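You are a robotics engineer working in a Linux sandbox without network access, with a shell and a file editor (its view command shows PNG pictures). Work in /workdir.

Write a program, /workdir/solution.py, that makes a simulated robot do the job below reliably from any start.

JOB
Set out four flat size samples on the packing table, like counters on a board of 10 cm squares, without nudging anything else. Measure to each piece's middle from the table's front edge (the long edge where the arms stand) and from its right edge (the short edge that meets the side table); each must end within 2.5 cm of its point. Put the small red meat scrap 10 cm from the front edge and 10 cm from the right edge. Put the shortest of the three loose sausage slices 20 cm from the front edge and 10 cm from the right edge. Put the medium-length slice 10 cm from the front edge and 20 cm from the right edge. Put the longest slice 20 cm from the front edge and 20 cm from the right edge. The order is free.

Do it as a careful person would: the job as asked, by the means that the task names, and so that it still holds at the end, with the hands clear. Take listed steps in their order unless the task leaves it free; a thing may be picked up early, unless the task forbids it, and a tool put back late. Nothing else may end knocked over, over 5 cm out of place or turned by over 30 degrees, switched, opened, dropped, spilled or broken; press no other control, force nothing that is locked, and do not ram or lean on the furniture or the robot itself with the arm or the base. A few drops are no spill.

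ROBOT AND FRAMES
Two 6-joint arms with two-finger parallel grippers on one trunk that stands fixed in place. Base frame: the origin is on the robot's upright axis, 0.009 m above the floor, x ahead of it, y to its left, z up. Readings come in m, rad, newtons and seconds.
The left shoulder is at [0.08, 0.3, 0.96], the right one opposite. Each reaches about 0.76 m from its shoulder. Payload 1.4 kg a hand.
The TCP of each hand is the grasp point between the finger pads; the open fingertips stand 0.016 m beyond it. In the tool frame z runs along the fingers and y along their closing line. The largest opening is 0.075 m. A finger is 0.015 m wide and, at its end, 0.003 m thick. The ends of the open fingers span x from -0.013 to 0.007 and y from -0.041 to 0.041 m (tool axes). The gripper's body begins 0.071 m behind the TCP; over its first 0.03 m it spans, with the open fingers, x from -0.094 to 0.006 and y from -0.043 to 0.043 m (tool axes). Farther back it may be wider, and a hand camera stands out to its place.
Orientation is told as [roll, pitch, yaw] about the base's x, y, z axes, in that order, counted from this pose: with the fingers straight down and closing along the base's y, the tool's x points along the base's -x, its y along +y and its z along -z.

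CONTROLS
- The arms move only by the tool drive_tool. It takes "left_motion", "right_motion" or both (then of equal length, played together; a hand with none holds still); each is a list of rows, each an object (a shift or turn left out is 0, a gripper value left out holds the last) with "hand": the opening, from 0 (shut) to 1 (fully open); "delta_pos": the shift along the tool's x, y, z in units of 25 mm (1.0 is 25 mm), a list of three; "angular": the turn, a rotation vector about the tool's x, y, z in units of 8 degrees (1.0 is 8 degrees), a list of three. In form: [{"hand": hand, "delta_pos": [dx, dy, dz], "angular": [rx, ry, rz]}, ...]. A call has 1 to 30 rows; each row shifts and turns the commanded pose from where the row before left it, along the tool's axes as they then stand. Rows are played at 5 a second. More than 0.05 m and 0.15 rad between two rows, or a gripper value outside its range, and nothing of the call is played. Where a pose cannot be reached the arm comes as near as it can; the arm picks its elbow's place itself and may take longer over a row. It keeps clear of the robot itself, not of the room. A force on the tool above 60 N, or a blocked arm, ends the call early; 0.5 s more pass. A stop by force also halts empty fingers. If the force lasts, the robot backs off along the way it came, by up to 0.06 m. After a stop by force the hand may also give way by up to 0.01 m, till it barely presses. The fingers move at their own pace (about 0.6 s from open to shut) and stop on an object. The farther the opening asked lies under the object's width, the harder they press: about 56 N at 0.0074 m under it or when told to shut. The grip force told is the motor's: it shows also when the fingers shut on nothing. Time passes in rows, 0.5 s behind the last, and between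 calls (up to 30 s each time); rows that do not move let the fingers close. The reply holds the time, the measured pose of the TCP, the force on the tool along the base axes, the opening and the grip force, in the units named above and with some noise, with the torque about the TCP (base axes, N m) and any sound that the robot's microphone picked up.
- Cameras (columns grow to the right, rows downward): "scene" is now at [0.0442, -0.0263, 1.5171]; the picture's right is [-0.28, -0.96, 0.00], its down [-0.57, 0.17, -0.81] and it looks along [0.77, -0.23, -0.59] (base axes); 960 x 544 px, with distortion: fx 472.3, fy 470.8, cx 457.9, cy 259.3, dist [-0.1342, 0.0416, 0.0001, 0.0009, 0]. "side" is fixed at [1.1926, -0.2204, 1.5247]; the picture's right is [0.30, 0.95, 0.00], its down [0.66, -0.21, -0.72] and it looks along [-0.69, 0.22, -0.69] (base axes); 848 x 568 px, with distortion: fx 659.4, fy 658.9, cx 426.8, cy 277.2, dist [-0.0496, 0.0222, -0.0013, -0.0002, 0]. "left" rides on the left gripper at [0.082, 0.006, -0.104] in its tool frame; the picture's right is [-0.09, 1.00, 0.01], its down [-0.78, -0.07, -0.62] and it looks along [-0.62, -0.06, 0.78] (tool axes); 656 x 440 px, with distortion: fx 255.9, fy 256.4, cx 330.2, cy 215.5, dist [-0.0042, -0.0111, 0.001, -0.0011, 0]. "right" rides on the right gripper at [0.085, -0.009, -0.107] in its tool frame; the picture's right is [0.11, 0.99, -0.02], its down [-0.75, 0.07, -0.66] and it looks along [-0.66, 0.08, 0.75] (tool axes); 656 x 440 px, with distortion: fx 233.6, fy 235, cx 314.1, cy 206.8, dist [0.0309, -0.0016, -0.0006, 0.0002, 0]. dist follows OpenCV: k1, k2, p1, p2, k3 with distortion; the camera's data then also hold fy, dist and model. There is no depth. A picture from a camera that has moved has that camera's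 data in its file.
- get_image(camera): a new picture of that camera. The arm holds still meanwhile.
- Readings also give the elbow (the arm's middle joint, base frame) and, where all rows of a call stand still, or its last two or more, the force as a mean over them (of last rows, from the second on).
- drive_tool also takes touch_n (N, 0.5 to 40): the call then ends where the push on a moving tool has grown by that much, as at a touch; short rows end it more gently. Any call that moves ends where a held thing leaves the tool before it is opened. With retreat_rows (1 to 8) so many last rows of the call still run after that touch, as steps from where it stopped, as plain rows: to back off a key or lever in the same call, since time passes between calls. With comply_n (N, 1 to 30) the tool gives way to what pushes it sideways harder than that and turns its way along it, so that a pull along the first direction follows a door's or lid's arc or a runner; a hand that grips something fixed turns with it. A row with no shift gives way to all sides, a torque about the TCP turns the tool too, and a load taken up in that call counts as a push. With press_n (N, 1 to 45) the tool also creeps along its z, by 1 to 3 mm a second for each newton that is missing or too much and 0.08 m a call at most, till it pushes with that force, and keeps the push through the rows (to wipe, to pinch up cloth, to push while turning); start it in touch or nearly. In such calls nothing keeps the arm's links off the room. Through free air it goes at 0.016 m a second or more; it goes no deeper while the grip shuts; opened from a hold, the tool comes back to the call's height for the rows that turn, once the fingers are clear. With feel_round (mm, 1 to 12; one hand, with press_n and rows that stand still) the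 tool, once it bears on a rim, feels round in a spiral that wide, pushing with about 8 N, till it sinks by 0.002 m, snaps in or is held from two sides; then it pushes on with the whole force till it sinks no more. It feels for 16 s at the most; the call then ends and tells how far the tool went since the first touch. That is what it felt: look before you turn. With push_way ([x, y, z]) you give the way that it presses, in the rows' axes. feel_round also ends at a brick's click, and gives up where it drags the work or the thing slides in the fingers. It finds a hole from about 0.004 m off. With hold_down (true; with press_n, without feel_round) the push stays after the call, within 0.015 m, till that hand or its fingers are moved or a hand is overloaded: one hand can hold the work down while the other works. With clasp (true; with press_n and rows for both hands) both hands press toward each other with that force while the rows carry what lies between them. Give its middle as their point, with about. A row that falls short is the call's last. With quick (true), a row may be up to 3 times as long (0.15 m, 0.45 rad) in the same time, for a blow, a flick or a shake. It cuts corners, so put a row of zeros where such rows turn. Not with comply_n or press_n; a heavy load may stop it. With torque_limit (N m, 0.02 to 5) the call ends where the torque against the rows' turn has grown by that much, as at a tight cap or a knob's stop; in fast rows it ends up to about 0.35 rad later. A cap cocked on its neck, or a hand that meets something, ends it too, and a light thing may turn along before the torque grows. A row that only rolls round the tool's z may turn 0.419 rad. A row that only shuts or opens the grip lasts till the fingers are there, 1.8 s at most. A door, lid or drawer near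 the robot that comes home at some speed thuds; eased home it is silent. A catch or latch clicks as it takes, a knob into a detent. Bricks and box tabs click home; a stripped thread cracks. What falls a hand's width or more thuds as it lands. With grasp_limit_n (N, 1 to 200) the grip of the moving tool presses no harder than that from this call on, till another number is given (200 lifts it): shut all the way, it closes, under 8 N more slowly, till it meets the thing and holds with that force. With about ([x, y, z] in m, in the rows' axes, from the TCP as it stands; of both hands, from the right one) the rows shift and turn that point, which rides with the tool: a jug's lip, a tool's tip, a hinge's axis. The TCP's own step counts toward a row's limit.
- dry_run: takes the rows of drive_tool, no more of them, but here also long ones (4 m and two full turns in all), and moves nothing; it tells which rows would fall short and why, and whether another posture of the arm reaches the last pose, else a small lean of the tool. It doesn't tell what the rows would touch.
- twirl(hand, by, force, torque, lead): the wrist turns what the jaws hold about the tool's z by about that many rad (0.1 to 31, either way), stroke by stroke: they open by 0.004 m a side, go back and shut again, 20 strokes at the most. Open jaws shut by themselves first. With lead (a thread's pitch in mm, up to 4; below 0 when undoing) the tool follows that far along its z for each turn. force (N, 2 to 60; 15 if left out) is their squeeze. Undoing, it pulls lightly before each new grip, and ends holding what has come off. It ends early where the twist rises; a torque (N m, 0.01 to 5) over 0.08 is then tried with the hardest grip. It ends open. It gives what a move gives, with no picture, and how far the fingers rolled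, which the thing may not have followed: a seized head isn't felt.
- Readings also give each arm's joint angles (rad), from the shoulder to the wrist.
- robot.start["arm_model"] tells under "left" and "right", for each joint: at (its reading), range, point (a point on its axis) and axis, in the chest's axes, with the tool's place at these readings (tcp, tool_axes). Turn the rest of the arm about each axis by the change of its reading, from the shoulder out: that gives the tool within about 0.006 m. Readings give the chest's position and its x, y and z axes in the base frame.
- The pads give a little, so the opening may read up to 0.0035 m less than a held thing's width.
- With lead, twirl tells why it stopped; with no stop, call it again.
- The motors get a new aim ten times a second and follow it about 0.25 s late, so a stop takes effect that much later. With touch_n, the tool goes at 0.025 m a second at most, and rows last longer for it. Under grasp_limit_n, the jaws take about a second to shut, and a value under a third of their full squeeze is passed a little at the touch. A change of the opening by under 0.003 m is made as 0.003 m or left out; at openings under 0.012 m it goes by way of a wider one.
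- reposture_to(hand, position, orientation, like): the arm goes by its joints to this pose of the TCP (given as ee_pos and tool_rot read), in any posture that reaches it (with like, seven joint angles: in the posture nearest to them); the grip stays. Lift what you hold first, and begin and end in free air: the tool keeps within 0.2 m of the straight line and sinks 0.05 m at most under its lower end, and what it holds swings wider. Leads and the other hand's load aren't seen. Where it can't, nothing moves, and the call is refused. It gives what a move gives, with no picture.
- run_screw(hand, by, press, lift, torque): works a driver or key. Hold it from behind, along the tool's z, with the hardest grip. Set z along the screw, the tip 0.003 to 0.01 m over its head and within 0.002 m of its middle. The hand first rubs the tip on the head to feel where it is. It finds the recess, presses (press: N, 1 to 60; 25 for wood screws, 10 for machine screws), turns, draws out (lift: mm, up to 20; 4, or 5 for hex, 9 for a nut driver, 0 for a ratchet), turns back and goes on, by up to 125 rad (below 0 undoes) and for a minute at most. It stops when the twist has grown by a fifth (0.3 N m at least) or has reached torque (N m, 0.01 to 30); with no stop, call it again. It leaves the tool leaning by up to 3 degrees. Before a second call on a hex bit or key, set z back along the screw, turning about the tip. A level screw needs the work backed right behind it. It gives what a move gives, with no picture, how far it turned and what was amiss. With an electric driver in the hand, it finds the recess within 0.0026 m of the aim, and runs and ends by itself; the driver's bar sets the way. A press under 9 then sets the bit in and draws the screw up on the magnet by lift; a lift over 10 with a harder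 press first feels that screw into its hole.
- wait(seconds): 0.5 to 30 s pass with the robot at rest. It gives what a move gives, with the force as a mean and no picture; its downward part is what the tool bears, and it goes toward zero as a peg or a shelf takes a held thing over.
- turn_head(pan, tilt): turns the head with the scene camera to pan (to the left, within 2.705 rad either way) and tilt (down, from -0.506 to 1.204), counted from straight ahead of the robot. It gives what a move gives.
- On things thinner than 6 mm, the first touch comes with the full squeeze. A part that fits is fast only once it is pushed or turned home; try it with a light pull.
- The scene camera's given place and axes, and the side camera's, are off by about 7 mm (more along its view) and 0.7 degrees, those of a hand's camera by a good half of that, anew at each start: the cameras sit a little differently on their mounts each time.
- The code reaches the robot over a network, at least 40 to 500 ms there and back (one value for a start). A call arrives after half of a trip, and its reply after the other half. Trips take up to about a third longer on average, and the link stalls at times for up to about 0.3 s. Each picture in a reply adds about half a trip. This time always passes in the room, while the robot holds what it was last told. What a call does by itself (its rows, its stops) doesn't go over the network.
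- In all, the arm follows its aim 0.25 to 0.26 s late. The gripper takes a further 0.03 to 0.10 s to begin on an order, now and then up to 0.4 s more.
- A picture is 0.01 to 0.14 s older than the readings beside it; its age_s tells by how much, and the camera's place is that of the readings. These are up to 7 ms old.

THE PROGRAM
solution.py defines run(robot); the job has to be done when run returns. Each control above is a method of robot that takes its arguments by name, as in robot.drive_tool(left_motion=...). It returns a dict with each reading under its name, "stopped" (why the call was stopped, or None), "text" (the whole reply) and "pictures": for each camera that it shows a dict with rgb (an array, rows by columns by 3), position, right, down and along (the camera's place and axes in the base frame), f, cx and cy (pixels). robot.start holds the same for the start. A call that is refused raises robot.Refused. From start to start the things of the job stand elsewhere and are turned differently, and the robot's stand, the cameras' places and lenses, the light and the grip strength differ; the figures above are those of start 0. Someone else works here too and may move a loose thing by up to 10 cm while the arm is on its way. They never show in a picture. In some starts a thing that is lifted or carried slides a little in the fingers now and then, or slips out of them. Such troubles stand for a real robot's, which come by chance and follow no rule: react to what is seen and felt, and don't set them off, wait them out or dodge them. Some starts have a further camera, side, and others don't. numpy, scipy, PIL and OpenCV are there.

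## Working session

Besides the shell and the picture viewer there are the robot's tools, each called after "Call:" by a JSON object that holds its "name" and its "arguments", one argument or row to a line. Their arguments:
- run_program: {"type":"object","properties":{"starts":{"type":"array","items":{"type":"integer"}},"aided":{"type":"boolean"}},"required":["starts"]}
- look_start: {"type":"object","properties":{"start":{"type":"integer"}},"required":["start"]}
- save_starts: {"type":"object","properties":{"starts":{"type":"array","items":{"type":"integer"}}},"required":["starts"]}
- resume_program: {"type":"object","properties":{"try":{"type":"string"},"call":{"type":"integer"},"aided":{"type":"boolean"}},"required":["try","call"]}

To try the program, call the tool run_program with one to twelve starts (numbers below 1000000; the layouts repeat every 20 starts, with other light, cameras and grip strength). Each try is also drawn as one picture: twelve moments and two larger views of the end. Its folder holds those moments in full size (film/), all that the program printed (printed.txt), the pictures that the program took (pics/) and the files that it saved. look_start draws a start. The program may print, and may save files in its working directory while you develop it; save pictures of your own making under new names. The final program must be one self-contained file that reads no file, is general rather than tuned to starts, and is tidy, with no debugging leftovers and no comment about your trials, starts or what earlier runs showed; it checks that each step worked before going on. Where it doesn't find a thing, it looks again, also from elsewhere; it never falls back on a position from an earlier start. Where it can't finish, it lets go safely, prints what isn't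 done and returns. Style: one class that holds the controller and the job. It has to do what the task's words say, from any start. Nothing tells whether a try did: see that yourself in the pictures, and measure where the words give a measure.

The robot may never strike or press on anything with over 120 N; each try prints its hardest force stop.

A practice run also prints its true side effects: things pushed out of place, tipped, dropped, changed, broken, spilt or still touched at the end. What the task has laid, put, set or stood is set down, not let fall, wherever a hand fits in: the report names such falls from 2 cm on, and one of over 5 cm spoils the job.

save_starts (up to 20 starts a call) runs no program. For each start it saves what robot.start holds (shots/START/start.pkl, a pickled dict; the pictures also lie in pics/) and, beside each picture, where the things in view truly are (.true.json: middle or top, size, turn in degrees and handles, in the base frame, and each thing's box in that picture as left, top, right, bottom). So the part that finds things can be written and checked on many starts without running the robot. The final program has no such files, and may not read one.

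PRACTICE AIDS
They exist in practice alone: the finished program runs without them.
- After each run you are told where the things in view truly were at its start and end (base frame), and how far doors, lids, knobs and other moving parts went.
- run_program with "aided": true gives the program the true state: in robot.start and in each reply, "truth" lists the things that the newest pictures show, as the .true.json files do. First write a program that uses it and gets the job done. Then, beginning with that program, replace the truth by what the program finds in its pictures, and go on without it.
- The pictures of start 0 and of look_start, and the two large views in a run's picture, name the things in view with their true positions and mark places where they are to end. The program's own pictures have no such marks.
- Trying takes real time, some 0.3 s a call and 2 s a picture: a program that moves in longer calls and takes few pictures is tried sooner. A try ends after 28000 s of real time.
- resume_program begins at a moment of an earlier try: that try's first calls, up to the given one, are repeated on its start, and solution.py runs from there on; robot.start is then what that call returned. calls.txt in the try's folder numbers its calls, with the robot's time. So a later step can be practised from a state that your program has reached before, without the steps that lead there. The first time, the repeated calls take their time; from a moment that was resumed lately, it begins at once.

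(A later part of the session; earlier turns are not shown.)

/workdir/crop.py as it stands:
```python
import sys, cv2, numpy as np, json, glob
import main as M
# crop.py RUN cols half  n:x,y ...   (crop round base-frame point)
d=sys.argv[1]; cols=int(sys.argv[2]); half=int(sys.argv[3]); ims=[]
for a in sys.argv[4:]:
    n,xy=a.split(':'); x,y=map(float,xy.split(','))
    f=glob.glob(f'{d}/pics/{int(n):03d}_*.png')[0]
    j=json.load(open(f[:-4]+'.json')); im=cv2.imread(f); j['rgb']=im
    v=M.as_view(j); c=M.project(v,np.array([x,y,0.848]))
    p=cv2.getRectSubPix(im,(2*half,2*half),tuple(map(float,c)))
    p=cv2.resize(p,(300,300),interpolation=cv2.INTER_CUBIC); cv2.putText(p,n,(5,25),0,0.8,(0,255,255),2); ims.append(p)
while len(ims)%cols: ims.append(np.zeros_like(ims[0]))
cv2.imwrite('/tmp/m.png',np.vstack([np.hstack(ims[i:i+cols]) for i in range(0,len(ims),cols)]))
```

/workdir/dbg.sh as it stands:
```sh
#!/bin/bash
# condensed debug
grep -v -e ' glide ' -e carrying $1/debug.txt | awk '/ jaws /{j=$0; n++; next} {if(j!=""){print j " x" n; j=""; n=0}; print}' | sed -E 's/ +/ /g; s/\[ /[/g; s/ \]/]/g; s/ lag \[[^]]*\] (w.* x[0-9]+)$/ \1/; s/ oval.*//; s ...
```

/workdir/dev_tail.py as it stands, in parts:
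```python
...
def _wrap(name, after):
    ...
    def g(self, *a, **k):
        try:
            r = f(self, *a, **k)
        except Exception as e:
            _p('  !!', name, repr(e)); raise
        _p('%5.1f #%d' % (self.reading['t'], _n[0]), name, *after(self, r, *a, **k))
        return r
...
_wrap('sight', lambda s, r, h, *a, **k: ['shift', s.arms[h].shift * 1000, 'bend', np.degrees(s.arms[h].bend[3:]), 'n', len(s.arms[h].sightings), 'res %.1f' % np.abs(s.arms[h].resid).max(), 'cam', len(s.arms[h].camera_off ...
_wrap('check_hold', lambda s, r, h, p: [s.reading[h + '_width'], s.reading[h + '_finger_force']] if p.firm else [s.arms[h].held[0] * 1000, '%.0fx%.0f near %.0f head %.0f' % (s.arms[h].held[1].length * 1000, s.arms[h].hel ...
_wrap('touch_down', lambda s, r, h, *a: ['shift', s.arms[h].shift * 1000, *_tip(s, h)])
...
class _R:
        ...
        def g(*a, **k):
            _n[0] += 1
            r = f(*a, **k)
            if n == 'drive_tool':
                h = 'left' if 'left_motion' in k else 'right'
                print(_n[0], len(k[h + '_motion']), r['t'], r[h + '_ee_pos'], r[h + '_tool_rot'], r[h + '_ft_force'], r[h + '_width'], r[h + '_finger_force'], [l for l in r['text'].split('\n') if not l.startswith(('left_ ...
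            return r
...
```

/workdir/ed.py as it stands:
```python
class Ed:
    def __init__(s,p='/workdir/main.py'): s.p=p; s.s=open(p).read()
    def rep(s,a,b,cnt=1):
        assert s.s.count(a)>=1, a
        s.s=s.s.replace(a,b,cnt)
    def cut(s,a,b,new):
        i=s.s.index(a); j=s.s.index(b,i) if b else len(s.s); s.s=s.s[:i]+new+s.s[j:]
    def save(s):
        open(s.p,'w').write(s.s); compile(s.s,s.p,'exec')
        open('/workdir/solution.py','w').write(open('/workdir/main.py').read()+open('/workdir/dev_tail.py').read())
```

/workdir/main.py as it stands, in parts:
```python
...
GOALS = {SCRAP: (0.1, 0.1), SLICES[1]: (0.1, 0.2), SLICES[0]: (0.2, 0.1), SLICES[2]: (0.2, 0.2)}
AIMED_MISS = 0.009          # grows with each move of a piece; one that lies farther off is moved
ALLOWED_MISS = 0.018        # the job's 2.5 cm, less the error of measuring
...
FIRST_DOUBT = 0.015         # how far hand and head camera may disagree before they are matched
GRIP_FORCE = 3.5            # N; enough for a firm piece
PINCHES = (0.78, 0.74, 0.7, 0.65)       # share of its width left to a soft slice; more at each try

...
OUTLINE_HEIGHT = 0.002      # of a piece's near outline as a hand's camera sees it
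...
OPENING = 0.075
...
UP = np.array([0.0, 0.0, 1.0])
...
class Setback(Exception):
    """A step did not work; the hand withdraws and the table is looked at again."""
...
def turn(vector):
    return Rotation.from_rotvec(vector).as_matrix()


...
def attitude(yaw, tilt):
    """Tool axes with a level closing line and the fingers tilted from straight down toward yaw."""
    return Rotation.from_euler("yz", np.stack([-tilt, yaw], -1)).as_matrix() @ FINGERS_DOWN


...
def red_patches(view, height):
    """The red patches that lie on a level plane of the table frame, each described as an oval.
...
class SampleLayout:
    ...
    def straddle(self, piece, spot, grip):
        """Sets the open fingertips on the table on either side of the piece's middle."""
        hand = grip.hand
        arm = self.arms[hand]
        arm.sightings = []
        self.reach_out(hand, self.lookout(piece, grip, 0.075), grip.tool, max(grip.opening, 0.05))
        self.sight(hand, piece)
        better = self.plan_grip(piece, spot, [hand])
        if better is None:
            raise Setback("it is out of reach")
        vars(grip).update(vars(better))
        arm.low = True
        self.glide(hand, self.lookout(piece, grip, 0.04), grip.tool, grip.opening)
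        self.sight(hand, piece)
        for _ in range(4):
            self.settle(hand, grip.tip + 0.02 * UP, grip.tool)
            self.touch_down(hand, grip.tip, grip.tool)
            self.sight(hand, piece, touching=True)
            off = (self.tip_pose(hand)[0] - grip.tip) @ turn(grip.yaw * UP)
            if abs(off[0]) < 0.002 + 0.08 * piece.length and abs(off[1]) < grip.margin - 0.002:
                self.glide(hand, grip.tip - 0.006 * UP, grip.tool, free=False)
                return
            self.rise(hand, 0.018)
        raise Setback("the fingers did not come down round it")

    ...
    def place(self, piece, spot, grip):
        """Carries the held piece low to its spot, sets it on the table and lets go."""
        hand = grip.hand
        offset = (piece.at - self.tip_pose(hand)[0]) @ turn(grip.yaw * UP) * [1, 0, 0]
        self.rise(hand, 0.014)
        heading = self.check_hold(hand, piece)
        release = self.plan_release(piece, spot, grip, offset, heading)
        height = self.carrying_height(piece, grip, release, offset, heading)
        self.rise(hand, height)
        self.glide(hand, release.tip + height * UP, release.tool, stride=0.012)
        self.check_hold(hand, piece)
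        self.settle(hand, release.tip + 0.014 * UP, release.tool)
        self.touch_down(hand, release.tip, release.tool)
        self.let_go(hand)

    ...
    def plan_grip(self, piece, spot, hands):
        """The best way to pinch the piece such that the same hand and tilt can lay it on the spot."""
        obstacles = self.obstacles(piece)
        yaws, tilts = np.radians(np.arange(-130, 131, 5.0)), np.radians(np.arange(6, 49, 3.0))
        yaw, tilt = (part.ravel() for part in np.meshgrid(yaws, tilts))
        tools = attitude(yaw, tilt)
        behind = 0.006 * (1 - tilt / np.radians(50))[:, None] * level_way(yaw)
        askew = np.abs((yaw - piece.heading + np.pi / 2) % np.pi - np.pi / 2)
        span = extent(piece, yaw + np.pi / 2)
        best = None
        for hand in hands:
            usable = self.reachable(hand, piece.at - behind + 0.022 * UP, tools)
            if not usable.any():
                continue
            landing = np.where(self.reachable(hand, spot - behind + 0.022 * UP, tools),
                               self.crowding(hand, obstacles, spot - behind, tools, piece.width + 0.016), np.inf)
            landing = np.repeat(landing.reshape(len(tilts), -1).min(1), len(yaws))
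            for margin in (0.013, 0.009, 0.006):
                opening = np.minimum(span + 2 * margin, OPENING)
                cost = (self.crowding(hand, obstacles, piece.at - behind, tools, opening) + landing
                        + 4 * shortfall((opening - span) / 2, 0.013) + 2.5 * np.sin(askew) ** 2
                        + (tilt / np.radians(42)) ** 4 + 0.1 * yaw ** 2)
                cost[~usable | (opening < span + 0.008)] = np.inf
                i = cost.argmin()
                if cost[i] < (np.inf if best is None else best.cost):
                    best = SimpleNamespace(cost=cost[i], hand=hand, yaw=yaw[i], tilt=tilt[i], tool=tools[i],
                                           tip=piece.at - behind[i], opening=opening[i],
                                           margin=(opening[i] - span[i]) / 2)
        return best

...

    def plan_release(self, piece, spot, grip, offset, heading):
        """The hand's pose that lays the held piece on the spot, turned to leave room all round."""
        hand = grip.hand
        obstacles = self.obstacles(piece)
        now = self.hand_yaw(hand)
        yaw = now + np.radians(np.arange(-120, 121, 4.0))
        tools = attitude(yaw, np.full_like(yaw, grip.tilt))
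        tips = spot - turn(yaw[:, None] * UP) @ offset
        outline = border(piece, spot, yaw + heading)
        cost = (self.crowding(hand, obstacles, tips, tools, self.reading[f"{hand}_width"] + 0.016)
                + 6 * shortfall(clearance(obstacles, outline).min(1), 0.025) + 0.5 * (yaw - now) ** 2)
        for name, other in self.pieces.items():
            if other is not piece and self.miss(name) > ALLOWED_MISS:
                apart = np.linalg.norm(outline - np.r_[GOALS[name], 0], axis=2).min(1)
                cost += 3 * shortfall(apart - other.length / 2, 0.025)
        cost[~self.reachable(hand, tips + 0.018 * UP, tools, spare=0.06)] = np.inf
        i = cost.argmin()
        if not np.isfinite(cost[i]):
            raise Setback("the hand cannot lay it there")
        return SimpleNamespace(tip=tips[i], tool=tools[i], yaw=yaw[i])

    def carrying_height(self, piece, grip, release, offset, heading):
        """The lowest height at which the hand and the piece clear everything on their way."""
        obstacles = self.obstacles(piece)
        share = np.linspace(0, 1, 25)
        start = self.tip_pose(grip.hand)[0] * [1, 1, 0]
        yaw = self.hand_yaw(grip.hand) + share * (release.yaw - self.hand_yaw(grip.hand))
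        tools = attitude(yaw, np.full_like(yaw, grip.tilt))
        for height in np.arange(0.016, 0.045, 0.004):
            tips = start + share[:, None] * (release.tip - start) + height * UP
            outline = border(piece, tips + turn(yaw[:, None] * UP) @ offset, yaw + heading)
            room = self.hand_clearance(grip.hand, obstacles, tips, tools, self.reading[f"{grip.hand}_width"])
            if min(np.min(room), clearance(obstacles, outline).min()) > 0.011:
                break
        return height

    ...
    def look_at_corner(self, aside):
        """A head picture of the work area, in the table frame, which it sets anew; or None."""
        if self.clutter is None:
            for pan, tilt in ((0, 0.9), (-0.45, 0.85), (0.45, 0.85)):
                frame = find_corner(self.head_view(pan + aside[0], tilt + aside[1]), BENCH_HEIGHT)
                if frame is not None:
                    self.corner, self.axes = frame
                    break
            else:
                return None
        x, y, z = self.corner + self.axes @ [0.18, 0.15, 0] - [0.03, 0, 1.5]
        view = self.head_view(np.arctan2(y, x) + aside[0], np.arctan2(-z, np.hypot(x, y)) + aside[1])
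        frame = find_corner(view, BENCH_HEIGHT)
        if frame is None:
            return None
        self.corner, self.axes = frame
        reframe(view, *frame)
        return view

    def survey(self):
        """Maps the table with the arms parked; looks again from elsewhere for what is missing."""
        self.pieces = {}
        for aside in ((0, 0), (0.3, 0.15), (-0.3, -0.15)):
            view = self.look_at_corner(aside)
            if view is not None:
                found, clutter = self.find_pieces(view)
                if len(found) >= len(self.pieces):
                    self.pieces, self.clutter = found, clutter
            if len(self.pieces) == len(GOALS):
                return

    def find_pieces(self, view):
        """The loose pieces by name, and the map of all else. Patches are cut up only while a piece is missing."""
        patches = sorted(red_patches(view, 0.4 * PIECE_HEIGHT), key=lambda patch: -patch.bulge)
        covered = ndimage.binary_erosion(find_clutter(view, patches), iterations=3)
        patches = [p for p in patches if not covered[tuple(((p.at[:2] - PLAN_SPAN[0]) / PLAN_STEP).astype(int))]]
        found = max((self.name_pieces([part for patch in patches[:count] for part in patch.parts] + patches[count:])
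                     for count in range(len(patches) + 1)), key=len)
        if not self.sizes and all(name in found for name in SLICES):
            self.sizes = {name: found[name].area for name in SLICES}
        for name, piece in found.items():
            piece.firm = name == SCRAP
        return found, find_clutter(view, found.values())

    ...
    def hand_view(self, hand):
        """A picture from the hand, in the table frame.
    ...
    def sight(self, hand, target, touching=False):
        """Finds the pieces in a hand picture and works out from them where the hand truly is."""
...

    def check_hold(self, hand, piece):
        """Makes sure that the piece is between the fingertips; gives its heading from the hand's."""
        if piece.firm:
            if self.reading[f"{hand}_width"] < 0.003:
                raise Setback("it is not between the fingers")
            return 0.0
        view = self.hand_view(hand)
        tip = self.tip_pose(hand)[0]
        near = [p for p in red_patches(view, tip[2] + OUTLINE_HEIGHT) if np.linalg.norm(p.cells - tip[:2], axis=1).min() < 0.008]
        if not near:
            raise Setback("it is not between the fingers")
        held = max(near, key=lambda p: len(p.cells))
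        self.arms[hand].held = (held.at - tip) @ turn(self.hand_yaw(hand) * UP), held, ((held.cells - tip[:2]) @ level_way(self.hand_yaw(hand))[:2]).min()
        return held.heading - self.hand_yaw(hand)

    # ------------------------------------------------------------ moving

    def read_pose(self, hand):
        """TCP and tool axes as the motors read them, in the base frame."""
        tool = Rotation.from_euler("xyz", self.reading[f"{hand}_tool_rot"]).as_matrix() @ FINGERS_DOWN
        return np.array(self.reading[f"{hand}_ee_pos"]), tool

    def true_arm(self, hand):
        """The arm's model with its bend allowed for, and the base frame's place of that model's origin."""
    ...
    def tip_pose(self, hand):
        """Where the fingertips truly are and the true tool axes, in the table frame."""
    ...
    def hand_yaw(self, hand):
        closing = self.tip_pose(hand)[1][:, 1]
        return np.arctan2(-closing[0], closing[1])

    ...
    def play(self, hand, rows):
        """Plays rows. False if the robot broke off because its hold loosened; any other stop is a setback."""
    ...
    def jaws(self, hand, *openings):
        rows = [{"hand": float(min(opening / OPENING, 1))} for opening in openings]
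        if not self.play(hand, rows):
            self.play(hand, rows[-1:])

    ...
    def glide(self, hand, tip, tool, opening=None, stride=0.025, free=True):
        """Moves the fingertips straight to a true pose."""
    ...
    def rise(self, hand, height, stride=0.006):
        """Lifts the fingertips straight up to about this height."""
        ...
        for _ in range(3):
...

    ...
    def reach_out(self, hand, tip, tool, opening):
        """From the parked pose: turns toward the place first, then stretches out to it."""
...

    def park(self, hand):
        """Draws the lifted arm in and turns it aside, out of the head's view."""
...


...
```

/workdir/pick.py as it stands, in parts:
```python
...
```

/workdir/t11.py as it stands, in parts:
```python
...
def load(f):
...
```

View /tmp/m.png

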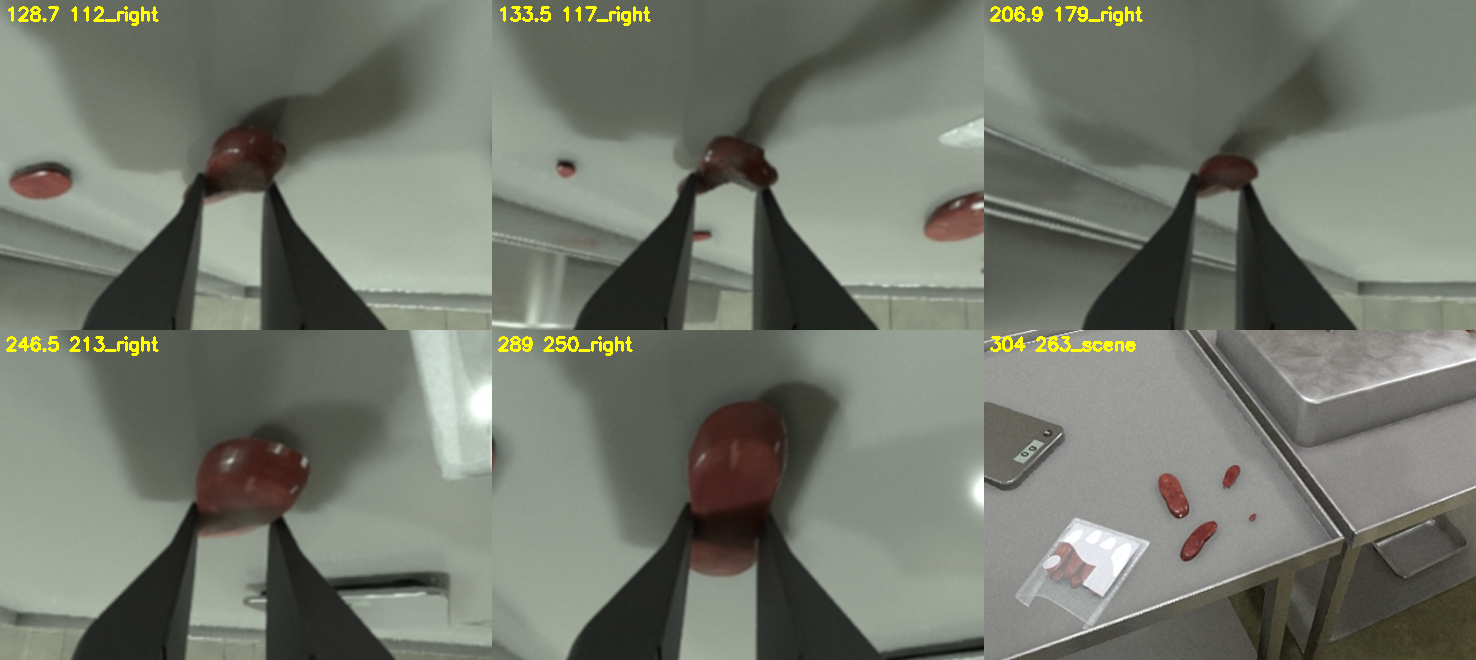

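```bash
cd /workdir && python3 crop.py runs/015_start0 5 45 128:.5,-.21 161:.5,-.21 194:.61,-.314 230:.61,-.2 263:.61,-.2; awk '$1>=89 && $1<=94' runs/015_start0/drive.txt | cut -c1-300;  awk '$1>=32 && $1<=38' runs/015_start0/drive.txt | cut -c1-300
```

```text
89 1 119.0 [0.6752, -0.2131, 0.8702] [0.054, -0.726, -0.466] [-3.1, 0.2, 2.0] 0.0746 0.0 []
90 3 125.9 [0.6756, -0.2129, 0.8702] [0.054, -0.728, -0.466] [-6.4, -1.1, 1.9] 0.024 0.4 []
91 3 127.6 [0.6769, -0.2126, 0.8842] [0.042, -0.719, -0.461] [-7.3, -1.6, -0.3] 0.0242 0.3 []
94 2 129.9 [0.6761, -0.2131, 0.8844] [0.038, -0.719, -0.459] [-3.2, -1.0, -1.0] 0.0243 0.9 []
32 1 40.2 [0.6009, -0.2043, 0.8652] [0.068, -0.496, -0.815] [-2.1, 1.3, 2.9] 0.036 0.0 []
33 2 41.4 [0.6005, -0.2047, 0.8653] [0.065, -0.497, -0.812] [3.0, 1.1, 2.7] 0.0133 0.1 []
34 2 42.9 [0.6005, -0.2047, 0.8653] [0.065, -0.497, -0.812] [2.9, 1.8, 2.3] 0.0123 0.2 []
35 2 44.4 [0.6005, -0.2047, 0.8654] [0.065, -0.497, -0.812] [1.8, 1.8, 2.0] 0.0113 0.1 []
36 2 45.8 [0.6003, -0.2054, 0.8654] [0.065, -0.498, -0.81] [-2.7, 0.4, 1.9] 0.0104 1.2 []
37 2 46.8 [0.6005, -0.2057, 0.8656] [0.063, -0.498, -0.81] [-2.6, -0.4, 1.9] 0.0089 25.1 []
38 3 48.0 [0.6012, -0.2054, 0.8804] [0.068, -0.499, -0.817] [-3.8, -1.2, -1.2] 0.0097 0.1 []
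```

View /tmp/m.png

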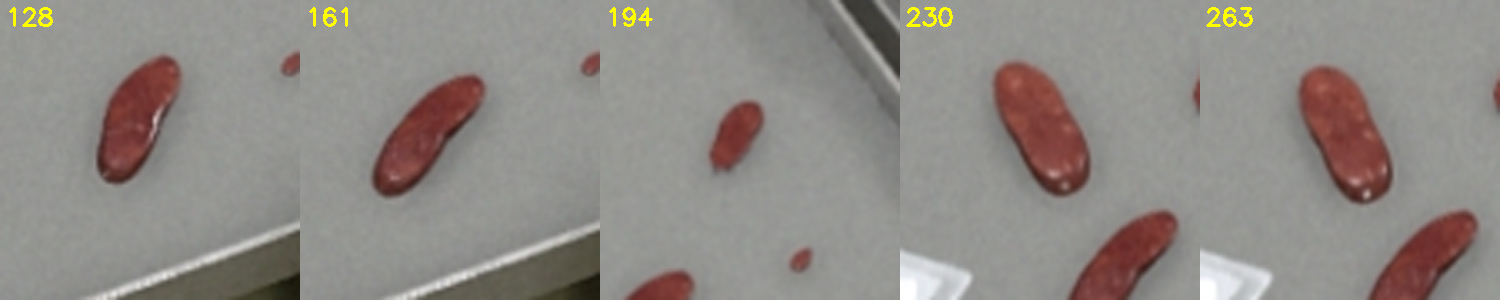

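```bash
cd /workdir && cat > e2.py <<'E'
from ed import Ed
e=Ed()
e.rep('AIMED_MISS = 0.009 ','AIMED_MISS = 0.010 ')
e.rep('GRIP_FORCE = 3.5 ','GRIP_FORCE = 4.0 ')
e.rep('(0.78, 0.74, 0.7, 0.65)       #','(0.83, 0.78, 0.72, 0.65)      #')
e.rep('''                self.glide(hand, grip.tip - 0.006 * UP, grip.tool, free=False)
''','''                grip.offset = (piece.at - self.tip_pose(hand)[0]) @ turn(grip.yaw * UP) * [1, 0, 0]
                self.glide(hand, grip.tip - 0.006 * UP, grip.tool, free=False)
''')
e.cut('''        offset = (piece.at - self.tip_pose(hand)[0])''','''        self.glide(hand, release.tip + height''','''        release = self.plan_release(piece, spot, grip)
        height = self.carrying_height(piece, grip, release)
        self.rise(hand, 0.014)
        self.check_hold(piece, grip)
        self.rise(hand, height)
''')
e.rep('self.check_hold(hand, piece)','self.check_hold(piece, grip)')
e.rep('def plan_release(self, piece, spot, grip, offset, heading)','def plan_release(self, piece, spot, grip)')
e.rep('def carrying_height(self, piece, grip, release, offset, heading)','def carrying_height(self, piece, grip, release)')
e.rep('UP) @ offset','UP) @ grip.offset',2)
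e.rep('yaw + heading)','yaw + grip.askew / 2)',2)
e.rep('askew = np.abs((yaw - piece.heading + np.pi / 2) % np.pi - np.pi / 2)','askew = (piece.heading - yaw + np.pi / 2) % np.pi - np.pi / 2')
e.rep('opening=opening[i],\n','opening=opening[i], askew=askew[i],\n')
e.cut('    def check_hold(self','    # ------------------------------------------------------------ moving','''    def check_hold(self, piece, grip):
        """Makes sure that the lifted piece is in the fingers: by feel if it is firm, else by sight."""
        hand = grip.hand
        if piece.firm and self.reading[f"{hand}_finger_force"] > GRIP_FORCE / 2:
            return
        view = self.hand_view(hand)
        tip = self.tip_pose(hand)[0]
        for patch in red_patches(view, tip[2] + OUTLINE_HEIGHT):
            ahead, aside = ((patch.cells - tip[:2]) @ turn(self.hand_yaw(hand) * UP)[:2, :2] - grip.offset[:2]).T
            between_fingers = (np.abs(aside) < piece.width / 3) & (np.abs(ahead) < piece.length / 2)
            if between_fingers.any() and ahead.min() > -piece.length / 2 - 0.015:
                self.arms[hand].held = ahead.min() + piece.length / 2
                return
        raise Setback("it is not between the fingers")

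''')
e.rep('''        rows = [{"hand": float(min(opening / OPENING, 1))} for opening in openings]
        if not self.play(hand, rows):
            self.play(hand, rows[-1:])''','''        """Sets the jaws to each opening in turn and lets them come to rest."""
        rows = [{"hand": float(min(opening / OPENING, 1))} for opening in openings + 3 * openings[-1:]]
        if not self.play(hand, rows):
            self.play(hand, rows[-3:])''')
e.cut('    def survey(self)','    def find_pieces','''    def look_from_above(self, place):
        """A picture from the nearer hand held high over this place; or None."""
        hand = "left" if (self.corner + self.axes @ place)[1] > 0 else "right"
        if self.clutter is None:
            return None
        self.reach_out(hand, place + 0.13 * UP, attitude(0.0, np.radians(-10)), OPENING)
        view = self.hand_view(hand)
        self.park(hand)
        return view

    def survey(self):
        """Maps the table with the arms parked; looks again from elsewhere for what is missing."""
        self.pieces = {}
        for aside in ((0, 0), (0.3, 0.15), (-0.3, -0.15)):
            if len(self.pieces) < len(GOALS) and (view := self.look_at_corner(aside)):
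                found, clutter = self.find_pieces(view)
                if len(found) >= len(self.pieces):
                    self.pieces, self.clutter = found, clutter
        for place in np.array([[0.07, 0.09, 0], [0.07, 0.28, 0]]):
            if len(self.pieces) < len(GOALS) and (view := self.look_from_above(place)):
                for name, piece in self.find_pieces(view)[0].items():
                    if all(np.linalg.norm(piece.at - other.at) > other.width / 2 for other in self.pieces.values()):
                        self.pieces.setdefault(name, piece)

''')
e.rep('''        hand = "left" if (self.corner + self.axes @ place)[1] > 0 else "right"
        if self.clutter is None:
            return None
''','''        if self.clutter is None:
            return None
        hand = "left" if (self.corner + self.axes @ place)[1] > 0 else "right"
''')
d=open('dev_tail.py').read()
i=d.index("_wrap('check_hold'"); j=d.index("\n",i)
d=d[:i]+"_wrap('check_hold', lambda s, r, p, g: [s.reading[g.hand + '_width'], s.reading[g.hand + '_finger_force'], 'end %.0f' % (1000 * vars(s.arms[g.hand]).pop('held', np.nan))])"+d[j:]
open('dev_tail.py','w').write(d); e.save()
E
python3 e2.py
```

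```text
(no output)
```

Call:
{"name": "run_program", "arguments": {
  "starts": [3,7,12,14]
}}

```text
start 3: the program ran to its end; ended at 317 s after 199 calls; force stops 0; side effects: none; picture: runs/016_start3/film.png
truly, at the start (base frame, m): sausage scrap middle [0.521, -0.437, 0.856], turned -147.0 degrees; packing table top [0.704, 0.557, 0.853], turned -84.0 degrees; loose sausage slice middle [0.667, -0.373, 0.856]; loose sausage slice middle [0.656, -0.264, 0.857]; loose sausage slice middle [0.622, -0.157, 0.858]; top pouch of the fan middle [0.49, 0.435, 0.856]; lower pouch of the fan middle [0.493, 0.432, 0.854]; lower pouch of the fan middle [0.509, 0.419, 0.855]; lower pouch of the fan middle [0.505, 0.427, 0.855]; lower pouch of the fan middle [0.51, 0.418, 0.854]; sealed sausage pack middle [0.636, 0.545, 0.868], turned 19.0 degrees
truly, at the end (base frame, m): sausage scrap middle [0.52, -0.444, 0.856], turned -101.0 degrees; packing table top [0.704, 0.557, 0.853], turned -84.0 degrees; loose sausage slice middle [0.594, -0.368, 0.856]; loose sausage slice middle [0.481, -0.276, 0.857]; loose sausage slice middle [0.578, -0.263, 0.858]; top pouch of the fan middle [0.49, 0.435, 0.856]; lower pouch of the fan middle [0.493, 0.432, 0.854]; lower pouch of the fan middle [0.505, 0.427, 0.855]; lower pouch of the fan middle [0.509, 0.419, 0.855]; lower pouch of the fan middle [0.51, 0.418, 0.854]; sealed sausage pack middle [0.565, 0.7, 0.868], turned -167.0 degrees
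truly, parts that move: kitchen scale tare button slides from 0 (shut) to 2 (open) mm: -0 at the start, -0 to -0 on the way, -0 at the end
Setback with the meat scrap: the fingers closed on nothing.
Setback with the meat scrap: the pieces do not lie as they were mapped.
Setback with the meat scrap: the pieces do not lie as they were mapped.
Setback with the shortest slice: it is not between the fingers.
Setback with the meat scrap: the pieces do not lie as they were mapped.
Setback with the meat scrap: the pieces do not lie as they were mapped.
Not done: the meat scrap lies 7.8 cm from its point.
The medium slice lies 0.3 cm from its point.
The shortest slice lies 0.9 cm from its point.
The longest slice lies 0.3 cm from its point.

start 7: the program ran to its end; ended at 260 s after 189 calls; force stops 0; side effects: scrap broken; picture: runs/016_start7/film.png
truly, at the start (base frame, m): sausage scrap middle [0.355, -0.253, 0.855], turned 105.0 degrees; loose sausage slice middle [0.607, -0.299, 0.855]; loose sausage slice middle [0.602, -0.189, 0.856]; loose sausage slice middle [0.574, -0.081, 0.857]; slice of the part-filled pouch middle [0.413, -0.051, 0.863]; slice of the part-filled pouch middle [0.419, -0.043, 0.856]; slice of the part-filled pouch middle [0.438, -0.034, 0.864]; part-filled pouch middle [0.429, -0.007, 0.863]; slice of the part-filled pouch middle [0.439, -0.016, 0.856]; slice of the part-filled pouch middle [0.455, -0.012, 0.864]; slice of the part-filled pouch middle [0.46, 0.009, 0.856]; slice of the part-filled pouch middle [0.472, 0.013, 0.863]; lower pouch of the fan middle [0.493, 0.501, 0.854]; lower pouch of the fan middle [0.494, 0.5, 0.853]; top pouch of the fan middle [0.475, 0.517, 0.855]; lower pouch of the fan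 middle [0.478, 0.515, 0.852]
truly, at the end (base frame, m): sausage scrap middle [0.429, -0.288, 0.855], turned 108.0 degrees; loose sausage slice middle [0.523, -0.288, 0.855]; loose sausage slice middle [0.418, -0.195, 0.856]; loose sausage slice middle [0.515, -0.188, 0.857]; top pouch of the fan middle [0.475, 0.517, 0.855]; lower pouch of the fan middle [0.478, 0.515, 0.852]; lower pouch of the fan middle [0.489, 0.508, 0.853]; lower pouch of the fan middle [0.493, 0.501, 0.854]; lower pouch of the fan middle [0.494, 0.5, 0.853]
truly, parts that move: kitchen scale tare button slides from 0 (shut) to 2 (open) mm: -0 at the start, -0 to -0 on the way, -0 at the end
Setback with the medium slice: it is not between the fingers.
Setback with the shortest slice: it is not between the fingers.
The meat scrap lies 0.3 cm from its point.
The medium slice lies 0.5 cm from its point.
The shortest slice lies 0.4 cm from its point.
The longest slice lies 0.3 cm from its point.

start 12: the program ran to its end; ended at 186 s after 131 calls; force stops 0; side effects: none; picture: runs/016_start12/film.png
truly, at the start (base frame, m): sausage scrap middle [0.366, 0.126, 0.852], turned -8.0 degrees; packing table top [0.64, 1.131, 0.849], turned -83.0 degrees; loose sausage slice middle [0.609, 0.201, 0.852]; loose sausage slice middle [0.597, 0.31, 0.853]; loose sausage slice middle [0.563, 0.417, 0.854]; slice of the part-filled pouch middle [0.399, 0.437, 0.861]; slice of the part-filled pouch middle [0.424, 0.455, 0.861]; part-filled pouch middle [0.413, 0.482, 0.86]; slice of the part-filled pouch middle [0.423, 0.474, 0.853]; slice of the part-filled pouch middle [0.44, 0.479, 0.861]; slice of the part-filled pouch middle [0.443, 0.5, 0.853]; slice of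 the part-filled pouch middle [0.455, 0.504, 0.861]; steel tray middle [0.623, -0.603, 0.869], turned -79.0 degrees
truly, at the end (base frame, m): sausage scrap middle [0.429, 0.201, 0.852], turned -5.0 degrees; packing table top [0.64, 1.131, 0.849], turned -83.0 degrees; loose sausage slice middle [0.527, 0.216, 0.852]; loose sausage slice middle [0.414, 0.3, 0.853]; loose sausage slice middle [0.514, 0.316, 0.854]; slice of the part-filled pouch middle [0.399, 0.437, 0.861]; part-filled pouch middle [0.413, 0.482, 0.86]; slice of the part-filled pouch middle [0.424, 0.455, 0.861]; slice of the part-filled pouch middle [0.423, 0.474, 0.853]; slice of the part-filled pouch middle [0.44, 0.479, 0.861]; slice of the part-filled pouch middle [0.443, 0.5, 0.853]; slice of the part-filled pouch middle [0.455, 0.504, 0.861]; steel tray middle [0.623, -0.603, 0.869], turned -79.0 degrees
truly, parts that move: kitchen scale tare button slides from 0 (shut) to 2 (open) mm: -0 at the start, -0 to -0 on the way, -0 at the end
The meat scrap lies 0.2 cm from its point.
The medium slice lies 0.5 cm from its point.
The shortest slice lies 0.4 cm from its point.
The longest slice lies 0.4 cm from its point.

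start 14: the program ran to its end; ended at 311 s after 224 calls; force stops 0; side effects: none; picture: runs/016_start14/film.png
truly, at the start (base frame, m): sausage scrap middle [0.554, 0.258, 0.851], turned -24.0 degrees; loose sausage slice middle [0.668, 0.125, 0.852]; loose sausage slice middle [0.658, 0.234, 0.853]; loose sausage slice middle [0.627, 0.342, 0.853]; slice of the part-filled pouch middle [0.464, 0.366, 0.86]; slice of the part-filled pouch middle [0.471, 0.374, 0.853]; part-filled pouch middle [0.479, 0.411, 0.86]; slice of the part-filled pouch middle [0.489, 0.384, 0.861]; slice of the part-filled pouch middle [0.489, 0.402, 0.853]; slice of the part-filled pouch middle [0.506, 0.407, 0.861]; slice of the part-filled pouch middle [0.51, 0.427, 0.853]; slice of the part-filled pouch middle [0.521, 0.432, 0.86]
truly, at the end (base frame, m): sausage scrap middle [0.486, 0.133, 0.852], turned -8.0 degrees; packing table top [0.723, 1.054, 0.849], turned -85.0 degrees; loose sausage slice middle [0.589, 0.142, 0.852]; loose sausage slice middle [0.476, 0.226, 0.853]; loose sausage slice middle [0.579, 0.241, 0.853]; part-filled pouch middle [0.479, 0.411, 0.86]; slice of the part-filled pouch middle [0.464, 0.366, 0.86]; slice of the part-filled pouch middle [0.471, 0.374, 0.853]; slice of the part-filled pouch middle [0.489, 0.402, 0.853]; slice of the part-filled pouch middle [0.489, 0.384, 0.861]; slice of the part-filled pouch middle [0.506, 0.407, 0.861]; slice of the part-filled pouch middle [0.51, 0.427, 0.853]; slice of the part-filled pouch middle [0.521, 0.432, 0.86]
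truly, parts that move: kitchen scale tare button slides from 0 (shut) to 2 (open) mm: -0 at the start, -0 to -0 on the way, -0 at the end
Setback with the meat scrap: the fingers closed on nothing.
Setback with the medium slice: it is not between the fingers.
The meat scrap lies 0.5 cm from its point.
The medium slice lies 0.6 cm from its point.
The shortest slice lies 0.3 cm from its point.
The longest slice lies 0.3 cm from its point.
```

```bash
cd /workdir; ./dbg.sh runs/016_start7 | head -32; grep ' jaws ' runs/016_start7/debug.txt | head -24 | sed -E 's/ +/ /g; s/lag \[[^]]*\]//'
```

```text
 14.0 #10 survey corner [335.6 -387.5 850.] 
 shortest [281.9 81.4] 58x25 h115; medium [283.1 193.3] 88x34 h127; longest [263.4 305.2] 108x40 h175; meat scrap [26.4 142.4] 14x9 h100;
 14.0 #10 plan_grip right cost 2.5 yaw 0 tilt 6 open 40 tip [21.1 142.4 0.] to [100. 100.]
 20.6 #14 sight shift [-1. 8.2 -0.3] bend [0.1 0.3 -0.2 1.1] n 1 res 0.5 tip [-41.9 150.2 72.8]
 20.6 #14 plan_grip right cost 2.5 yaw 0 tilt 6 open 40 tip [21.1 142.4 0.] to [100. 100.]
 23.4 #17 sight shift [-1.2 8.6 -0.2] bend [0.1 0.3 -0.4 1.3] n 2 res 0.1 tip [-14.3 143.5 38.5]
 28.3 #21 touch_down shift [-1.2 8.6 -1.3] tip [22.4 141.6 0.] lag [1.3 -0.8 6.1] w 39.8 f 0.1 tilt 6 roll 0.0
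 29.3 #23 sight shift [0.5 7. -1.3] bend [0.1 0.3 -0.4 1.5] n 3 res 0.4 tip [24. 140. -0.]
 42.1 #31 jaws tip [24.6 140.7 0.8] w 13.0 f 4.1 tilt 7 roll 0.2 x6
 42.1 #31 plan_release [97.6 100. 0.] yaw -1
 43.3 #32 check_hold 0.013 3.8 end nan
 45.5 #33 check_hold 0.013 3.8 end nan
 47.8 #35 touch_down shift [0.5 7. -1.6] tip [97.1 100.6 0.] lag [-0.6 0.5 5.3] w 13.0 f 3.4 tilt 6 roll 0.0
 49.8 #36 jaws tip [97.3 100. 0.1] w 27.8 f 0.0 tilt 6 roll -0.3 x1
 56.4 #41 survey corner [335.7 -388.1 850.] 
 shortest [281.8 81.3] 58x24 h115; medium [283. 193.3] 88x34 h127; longest [263.5 305.2] 108x40 h175; meat scrap [100.2 102.8] 11x8 h124;
 56.4 #41 plan_grip right cost 0.4 yaw -40 tilt 30 open 65 tip [281.1 194.8 0.] to [100. 200.]
 65.0 #45 sight shift [2.5 7.3 -1.2] bend [0. 0.1 -0.2 1.4] n 2 res 0.3 tip [238.1 234.3 76.7]
 65.0 #45 plan_grip right cost 0.4 yaw -40 tilt 30 open 65 tip [281.1 194.8 0.] to [100. 200.]
 67.7 #48 sight shift [3. 9.2 -1.5] bend [0. 0. -0.3 1.2] n 3 res 0.7 tip [257.6 214.6 34.7]
 71.8 #51 touch_down shift [3. 9.2 -3.6] tip [279.8 195.1 0.] lag [-1.5 0.1 7.1] w 64.9 f 0.2 tilt 30 roll 0.4
 72.8 #53 sight shift [6.2 7.6 -3.6] bend [0. 0.1 -0.3 1.] n 4 res 0.5 tip [283.2 193.1 -0.1]
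 75.8 #55 jaws tip [282.6 195.8 0.5] w 28.4 f 0.7 tilt 30 roll 0.7 x1
 75.8 #55 plan_release [100.1 199.8 0.] yaw -56
 78.0 #58 check_hold 0.0284 0.2 end -5
 !! check_hold Setback('it is not between the fingers')
 86.3 #64 touch_down shift [6.2 7.6 -2.2] tip [96.5 199. 0.] lag [-1.6 -0.9 6.6] w 28.2 f 0.1 tilt 30 roll -0.1
 88.7 #65 jaws tip [90.1 194.6 1.4] w 49.1 f 0.0 tilt 30 roll -1.9 x1
 97.5 #70 survey corner [335.4 -387.8 850.] 
 shortest [281.8 81.3] 58x24 h115; medium [283.5 191.] 90x33 h130; longest [263.4 305.2] 108x40 h175; meat scrap [100.3 102.8] 11x8 h123;
 97.5 #70 plan_grip right cost 0.4 yaw -35 tilt 27 open 65 tip [281.2 192.5 0.] to [100. 200.]
105.4 #74 sight shift [3. 7.1 -2.8] bend [-0. -0. -0.1 0.8] n 1 res 0.5 tip [229.2 228. 75.3]
 32.4 #25 jaws tip [ 24.4 141.8 0.3]  w 17.2 f 1.5 tilt 7 roll 0.2
 34.4 #26 jaws tip [ 24.4 141.4 0.6]  w 16.6 f 2.9 tilt 7 roll 0.2
 37.3 #28 jaws tip [ 24.5 140.9 0.8]  w 15.4 f 0.0 tilt 7 roll 0.2
 39.0 #29 jaws tip [ 24.6 140.6 0.8]  w 13.9 f 0.1 tilt 7 roll 0.2
 40.6 #30 jaws tip [ 24.6 140.7 0.8]  w 13.3 f 2.1 tilt 7 roll 0.2
 42.1 #31 jaws tip [ 24.6 140.7 0.8]  w 13.0 f 4.1 tilt 7 roll 0.2
 49.8 #36 jaws tip [ 97.3 100. 0.1]  w 27.8 f 0.0 tilt 6 roll -0.3
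 75.8 #55 jaws tip [282.6 195.8 0.5]  w 28.4 f 0.7 tilt 30 roll 0.7
 88.7 #65 jaws tip [ 90.1 194.6 1.4]  w 49.1 f 0.0 tilt 30 roll -1.9
117.4 #85 jaws tip [283.8 193.6 0. ]  w 26.2 f 0.0 tilt 31 roll 0.4
130.6 #95 jaws tip [ 92.5 195.5 1.6]  w 45.4 f 0.0 tilt 30 roll -2.1
159.6 #115 jaws tip [280.4 83.2 1.7]  w 19.8 f 0.6 tilt 27 roll 0.2
170.9 #125 jaws tip [196.3 98. 1. ]  w 37.7 f 0.1 tilt 27 roll -0.4
202.4 #145 jaws tip [268.9 81.7 0.2]  w 18.0 f 0.2 tilt 21 roll 0.3
213.4 #155 jaws tip [194.4 98.7 1.2]  w 34.8 f 0.1 tilt 21 roll -0.6
240.1 #174 jaws tip [262.5 306. 0.3]  w 33.0 f 1.1 tilt 28 roll 0.3
251.8 #184 jaws tip [197.6 198.8 0.9]  w 55.8 f 0.0 tilt 27 roll -0.6
```

```bash
cd /workdir && awk '$1>=24 && $1<=33' runs/016_start7/drive.txt | cut -c1-300; cat runs/016_start7/printed.txt | head -3; ls runs/016_start7; python3 pick.py runs/016_start7 4 14 23.4 29.3 56.4; cp /tmp/m.png /tmp/a.png; python3 - <<'E'
import json,glob
for st in (0,3,7,12,14,27):
    for f in glob.glob(f'shots/{st}/*true.json')+glob.glob(f'shots/{st}/pics/*true.json'):
        j=json.load(open(f)); j=j if isinstance(j,list) else j.get('things',j)
        r=[t for t in j if 'scrap' in str(t)]
        if r: print(st,r); break
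E
```

```text
24 1 30.2 [0.3572, -0.253, 0.8685] [-0.009, -0.117, 0.079] [2.7, -2.0, 5.7] 0.0398 0.1 []
25 5 32.4 [0.3573, -0.2517, 0.8686] [-0.007, -0.126, 0.077] [2.1, -1.8, 3.6] 0.0172 1.5 []
26 5 34.4 [0.3574, -0.2521, 0.8689] [-0.005, -0.126, 0.075] [0.0, 0.5, -0.7] 0.0166 2.9 []
27 5 36.1 [0.3575, -0.2527, 0.8692] [-0.005, -0.128, 0.073] [0.9, 0.0, -0.4] 0.0154 0.1 ['stopped in row 4 (right hand): the held thing left the tool; the commanded pose is now the measured one']
28 3 37.3 [0.3575, -0.2527, 0.8691] [-0.005, -0.128, 0.073] [-1.3, 0.0, 0.5] 0.0154 0.0 []
29 5 39.0 [0.3576, -0.253, 0.8691] [-0.005, -0.127, 0.072] [-0.6, -0.7, -0.3] 0.0139 0.1 []
30 5 40.6 [0.3576, -0.2529, 0.8691] [-0.005, -0.128, 0.073] [-0.8, -0.3, -0.7] 0.0133 2.1 []
31 5 42.1 [0.3576, -0.2529, 0.8691] [-0.005, -0.128, 0.073] [-0.1, -0.2, 0.2] 0.013 4.1 []
32 3 43.3 [0.357, -0.2531, 0.8807] [-0.007, -0.106, 0.078] [-1.0, 0.2, -1.8] 0.013 3.8 []
33 8 45.5 [0.4336, -0.2891, 0.8833] [-0.01, -0.11, 0.073] [-8.8, 0.6, -0.2] 0.013 3.8 []
Setback with the medium slice: it is not between the fingers.
Setback with the shortest slice: it is not between the fingers.
The meat scrap lies 0.3 cm from its point.
calls.txt
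debug.txt
drive.txt
film
film.png
pics
printed.txt
solution.py
0 [{'name': 'sausage scrap', 'centre': [0.599, -0.213, 0.844], 'size': [0.018, 0.01, 0.005], 'yaw': 113.0, 'tilt': 0, 'foot_top_z': [0.841, 0.846], 'box': [293, 339, 305, 349]}]
3 [{'name': 'sausage scrap', 'centre': [0.521, -0.437, 0.856], 'size': [0.018, 0.01, 0.005], 'yaw': -147.0, 'tilt': 0, 'foot_top_z': [0.853, 0.858], 'box': [215, 382, 227, 392]}]
7 [{'name': 'sausage scrap', 'centre': [0.355, -0.253, 0.855], 'size': [0.018, 0.01, 0.005], 'yaw': 105.0, 'tilt': 0, 'foot_top_z': [0.852, 0.857], 'box': [293, 290, 304, 295]}]
12 [{'name': 'sausage scrap', 'centre': [0.366, 0.126, 0.852], 'size': [0.018, 0.01, 0.005], 'yaw': -8.0, 'tilt': 0, 'foot_top_z': [0.849, 0.854], 'box': [324, 334, 331, 344]}]
14 [{'name': 'sausage scrap', 'centre': [0.554, 0.258, 0.851], 'size': [0.018, 0.01, 0.005], 'yaw': -24.0, 'tilt': 0, 'foot_top_z': [0.849, 0.854], 'box': [298, 342, 307, 351]}]
27 [{'name': 'sausage scrap', 'centre': [0.355, -0.253, 0.855], 'size': [0.018, 0.01, 0.005], 'yaw': 105.0, 'tilt': 0, 'foot_top_z': [0.852, 0.857], 'box': [467, 468, 482, 479]}]
```

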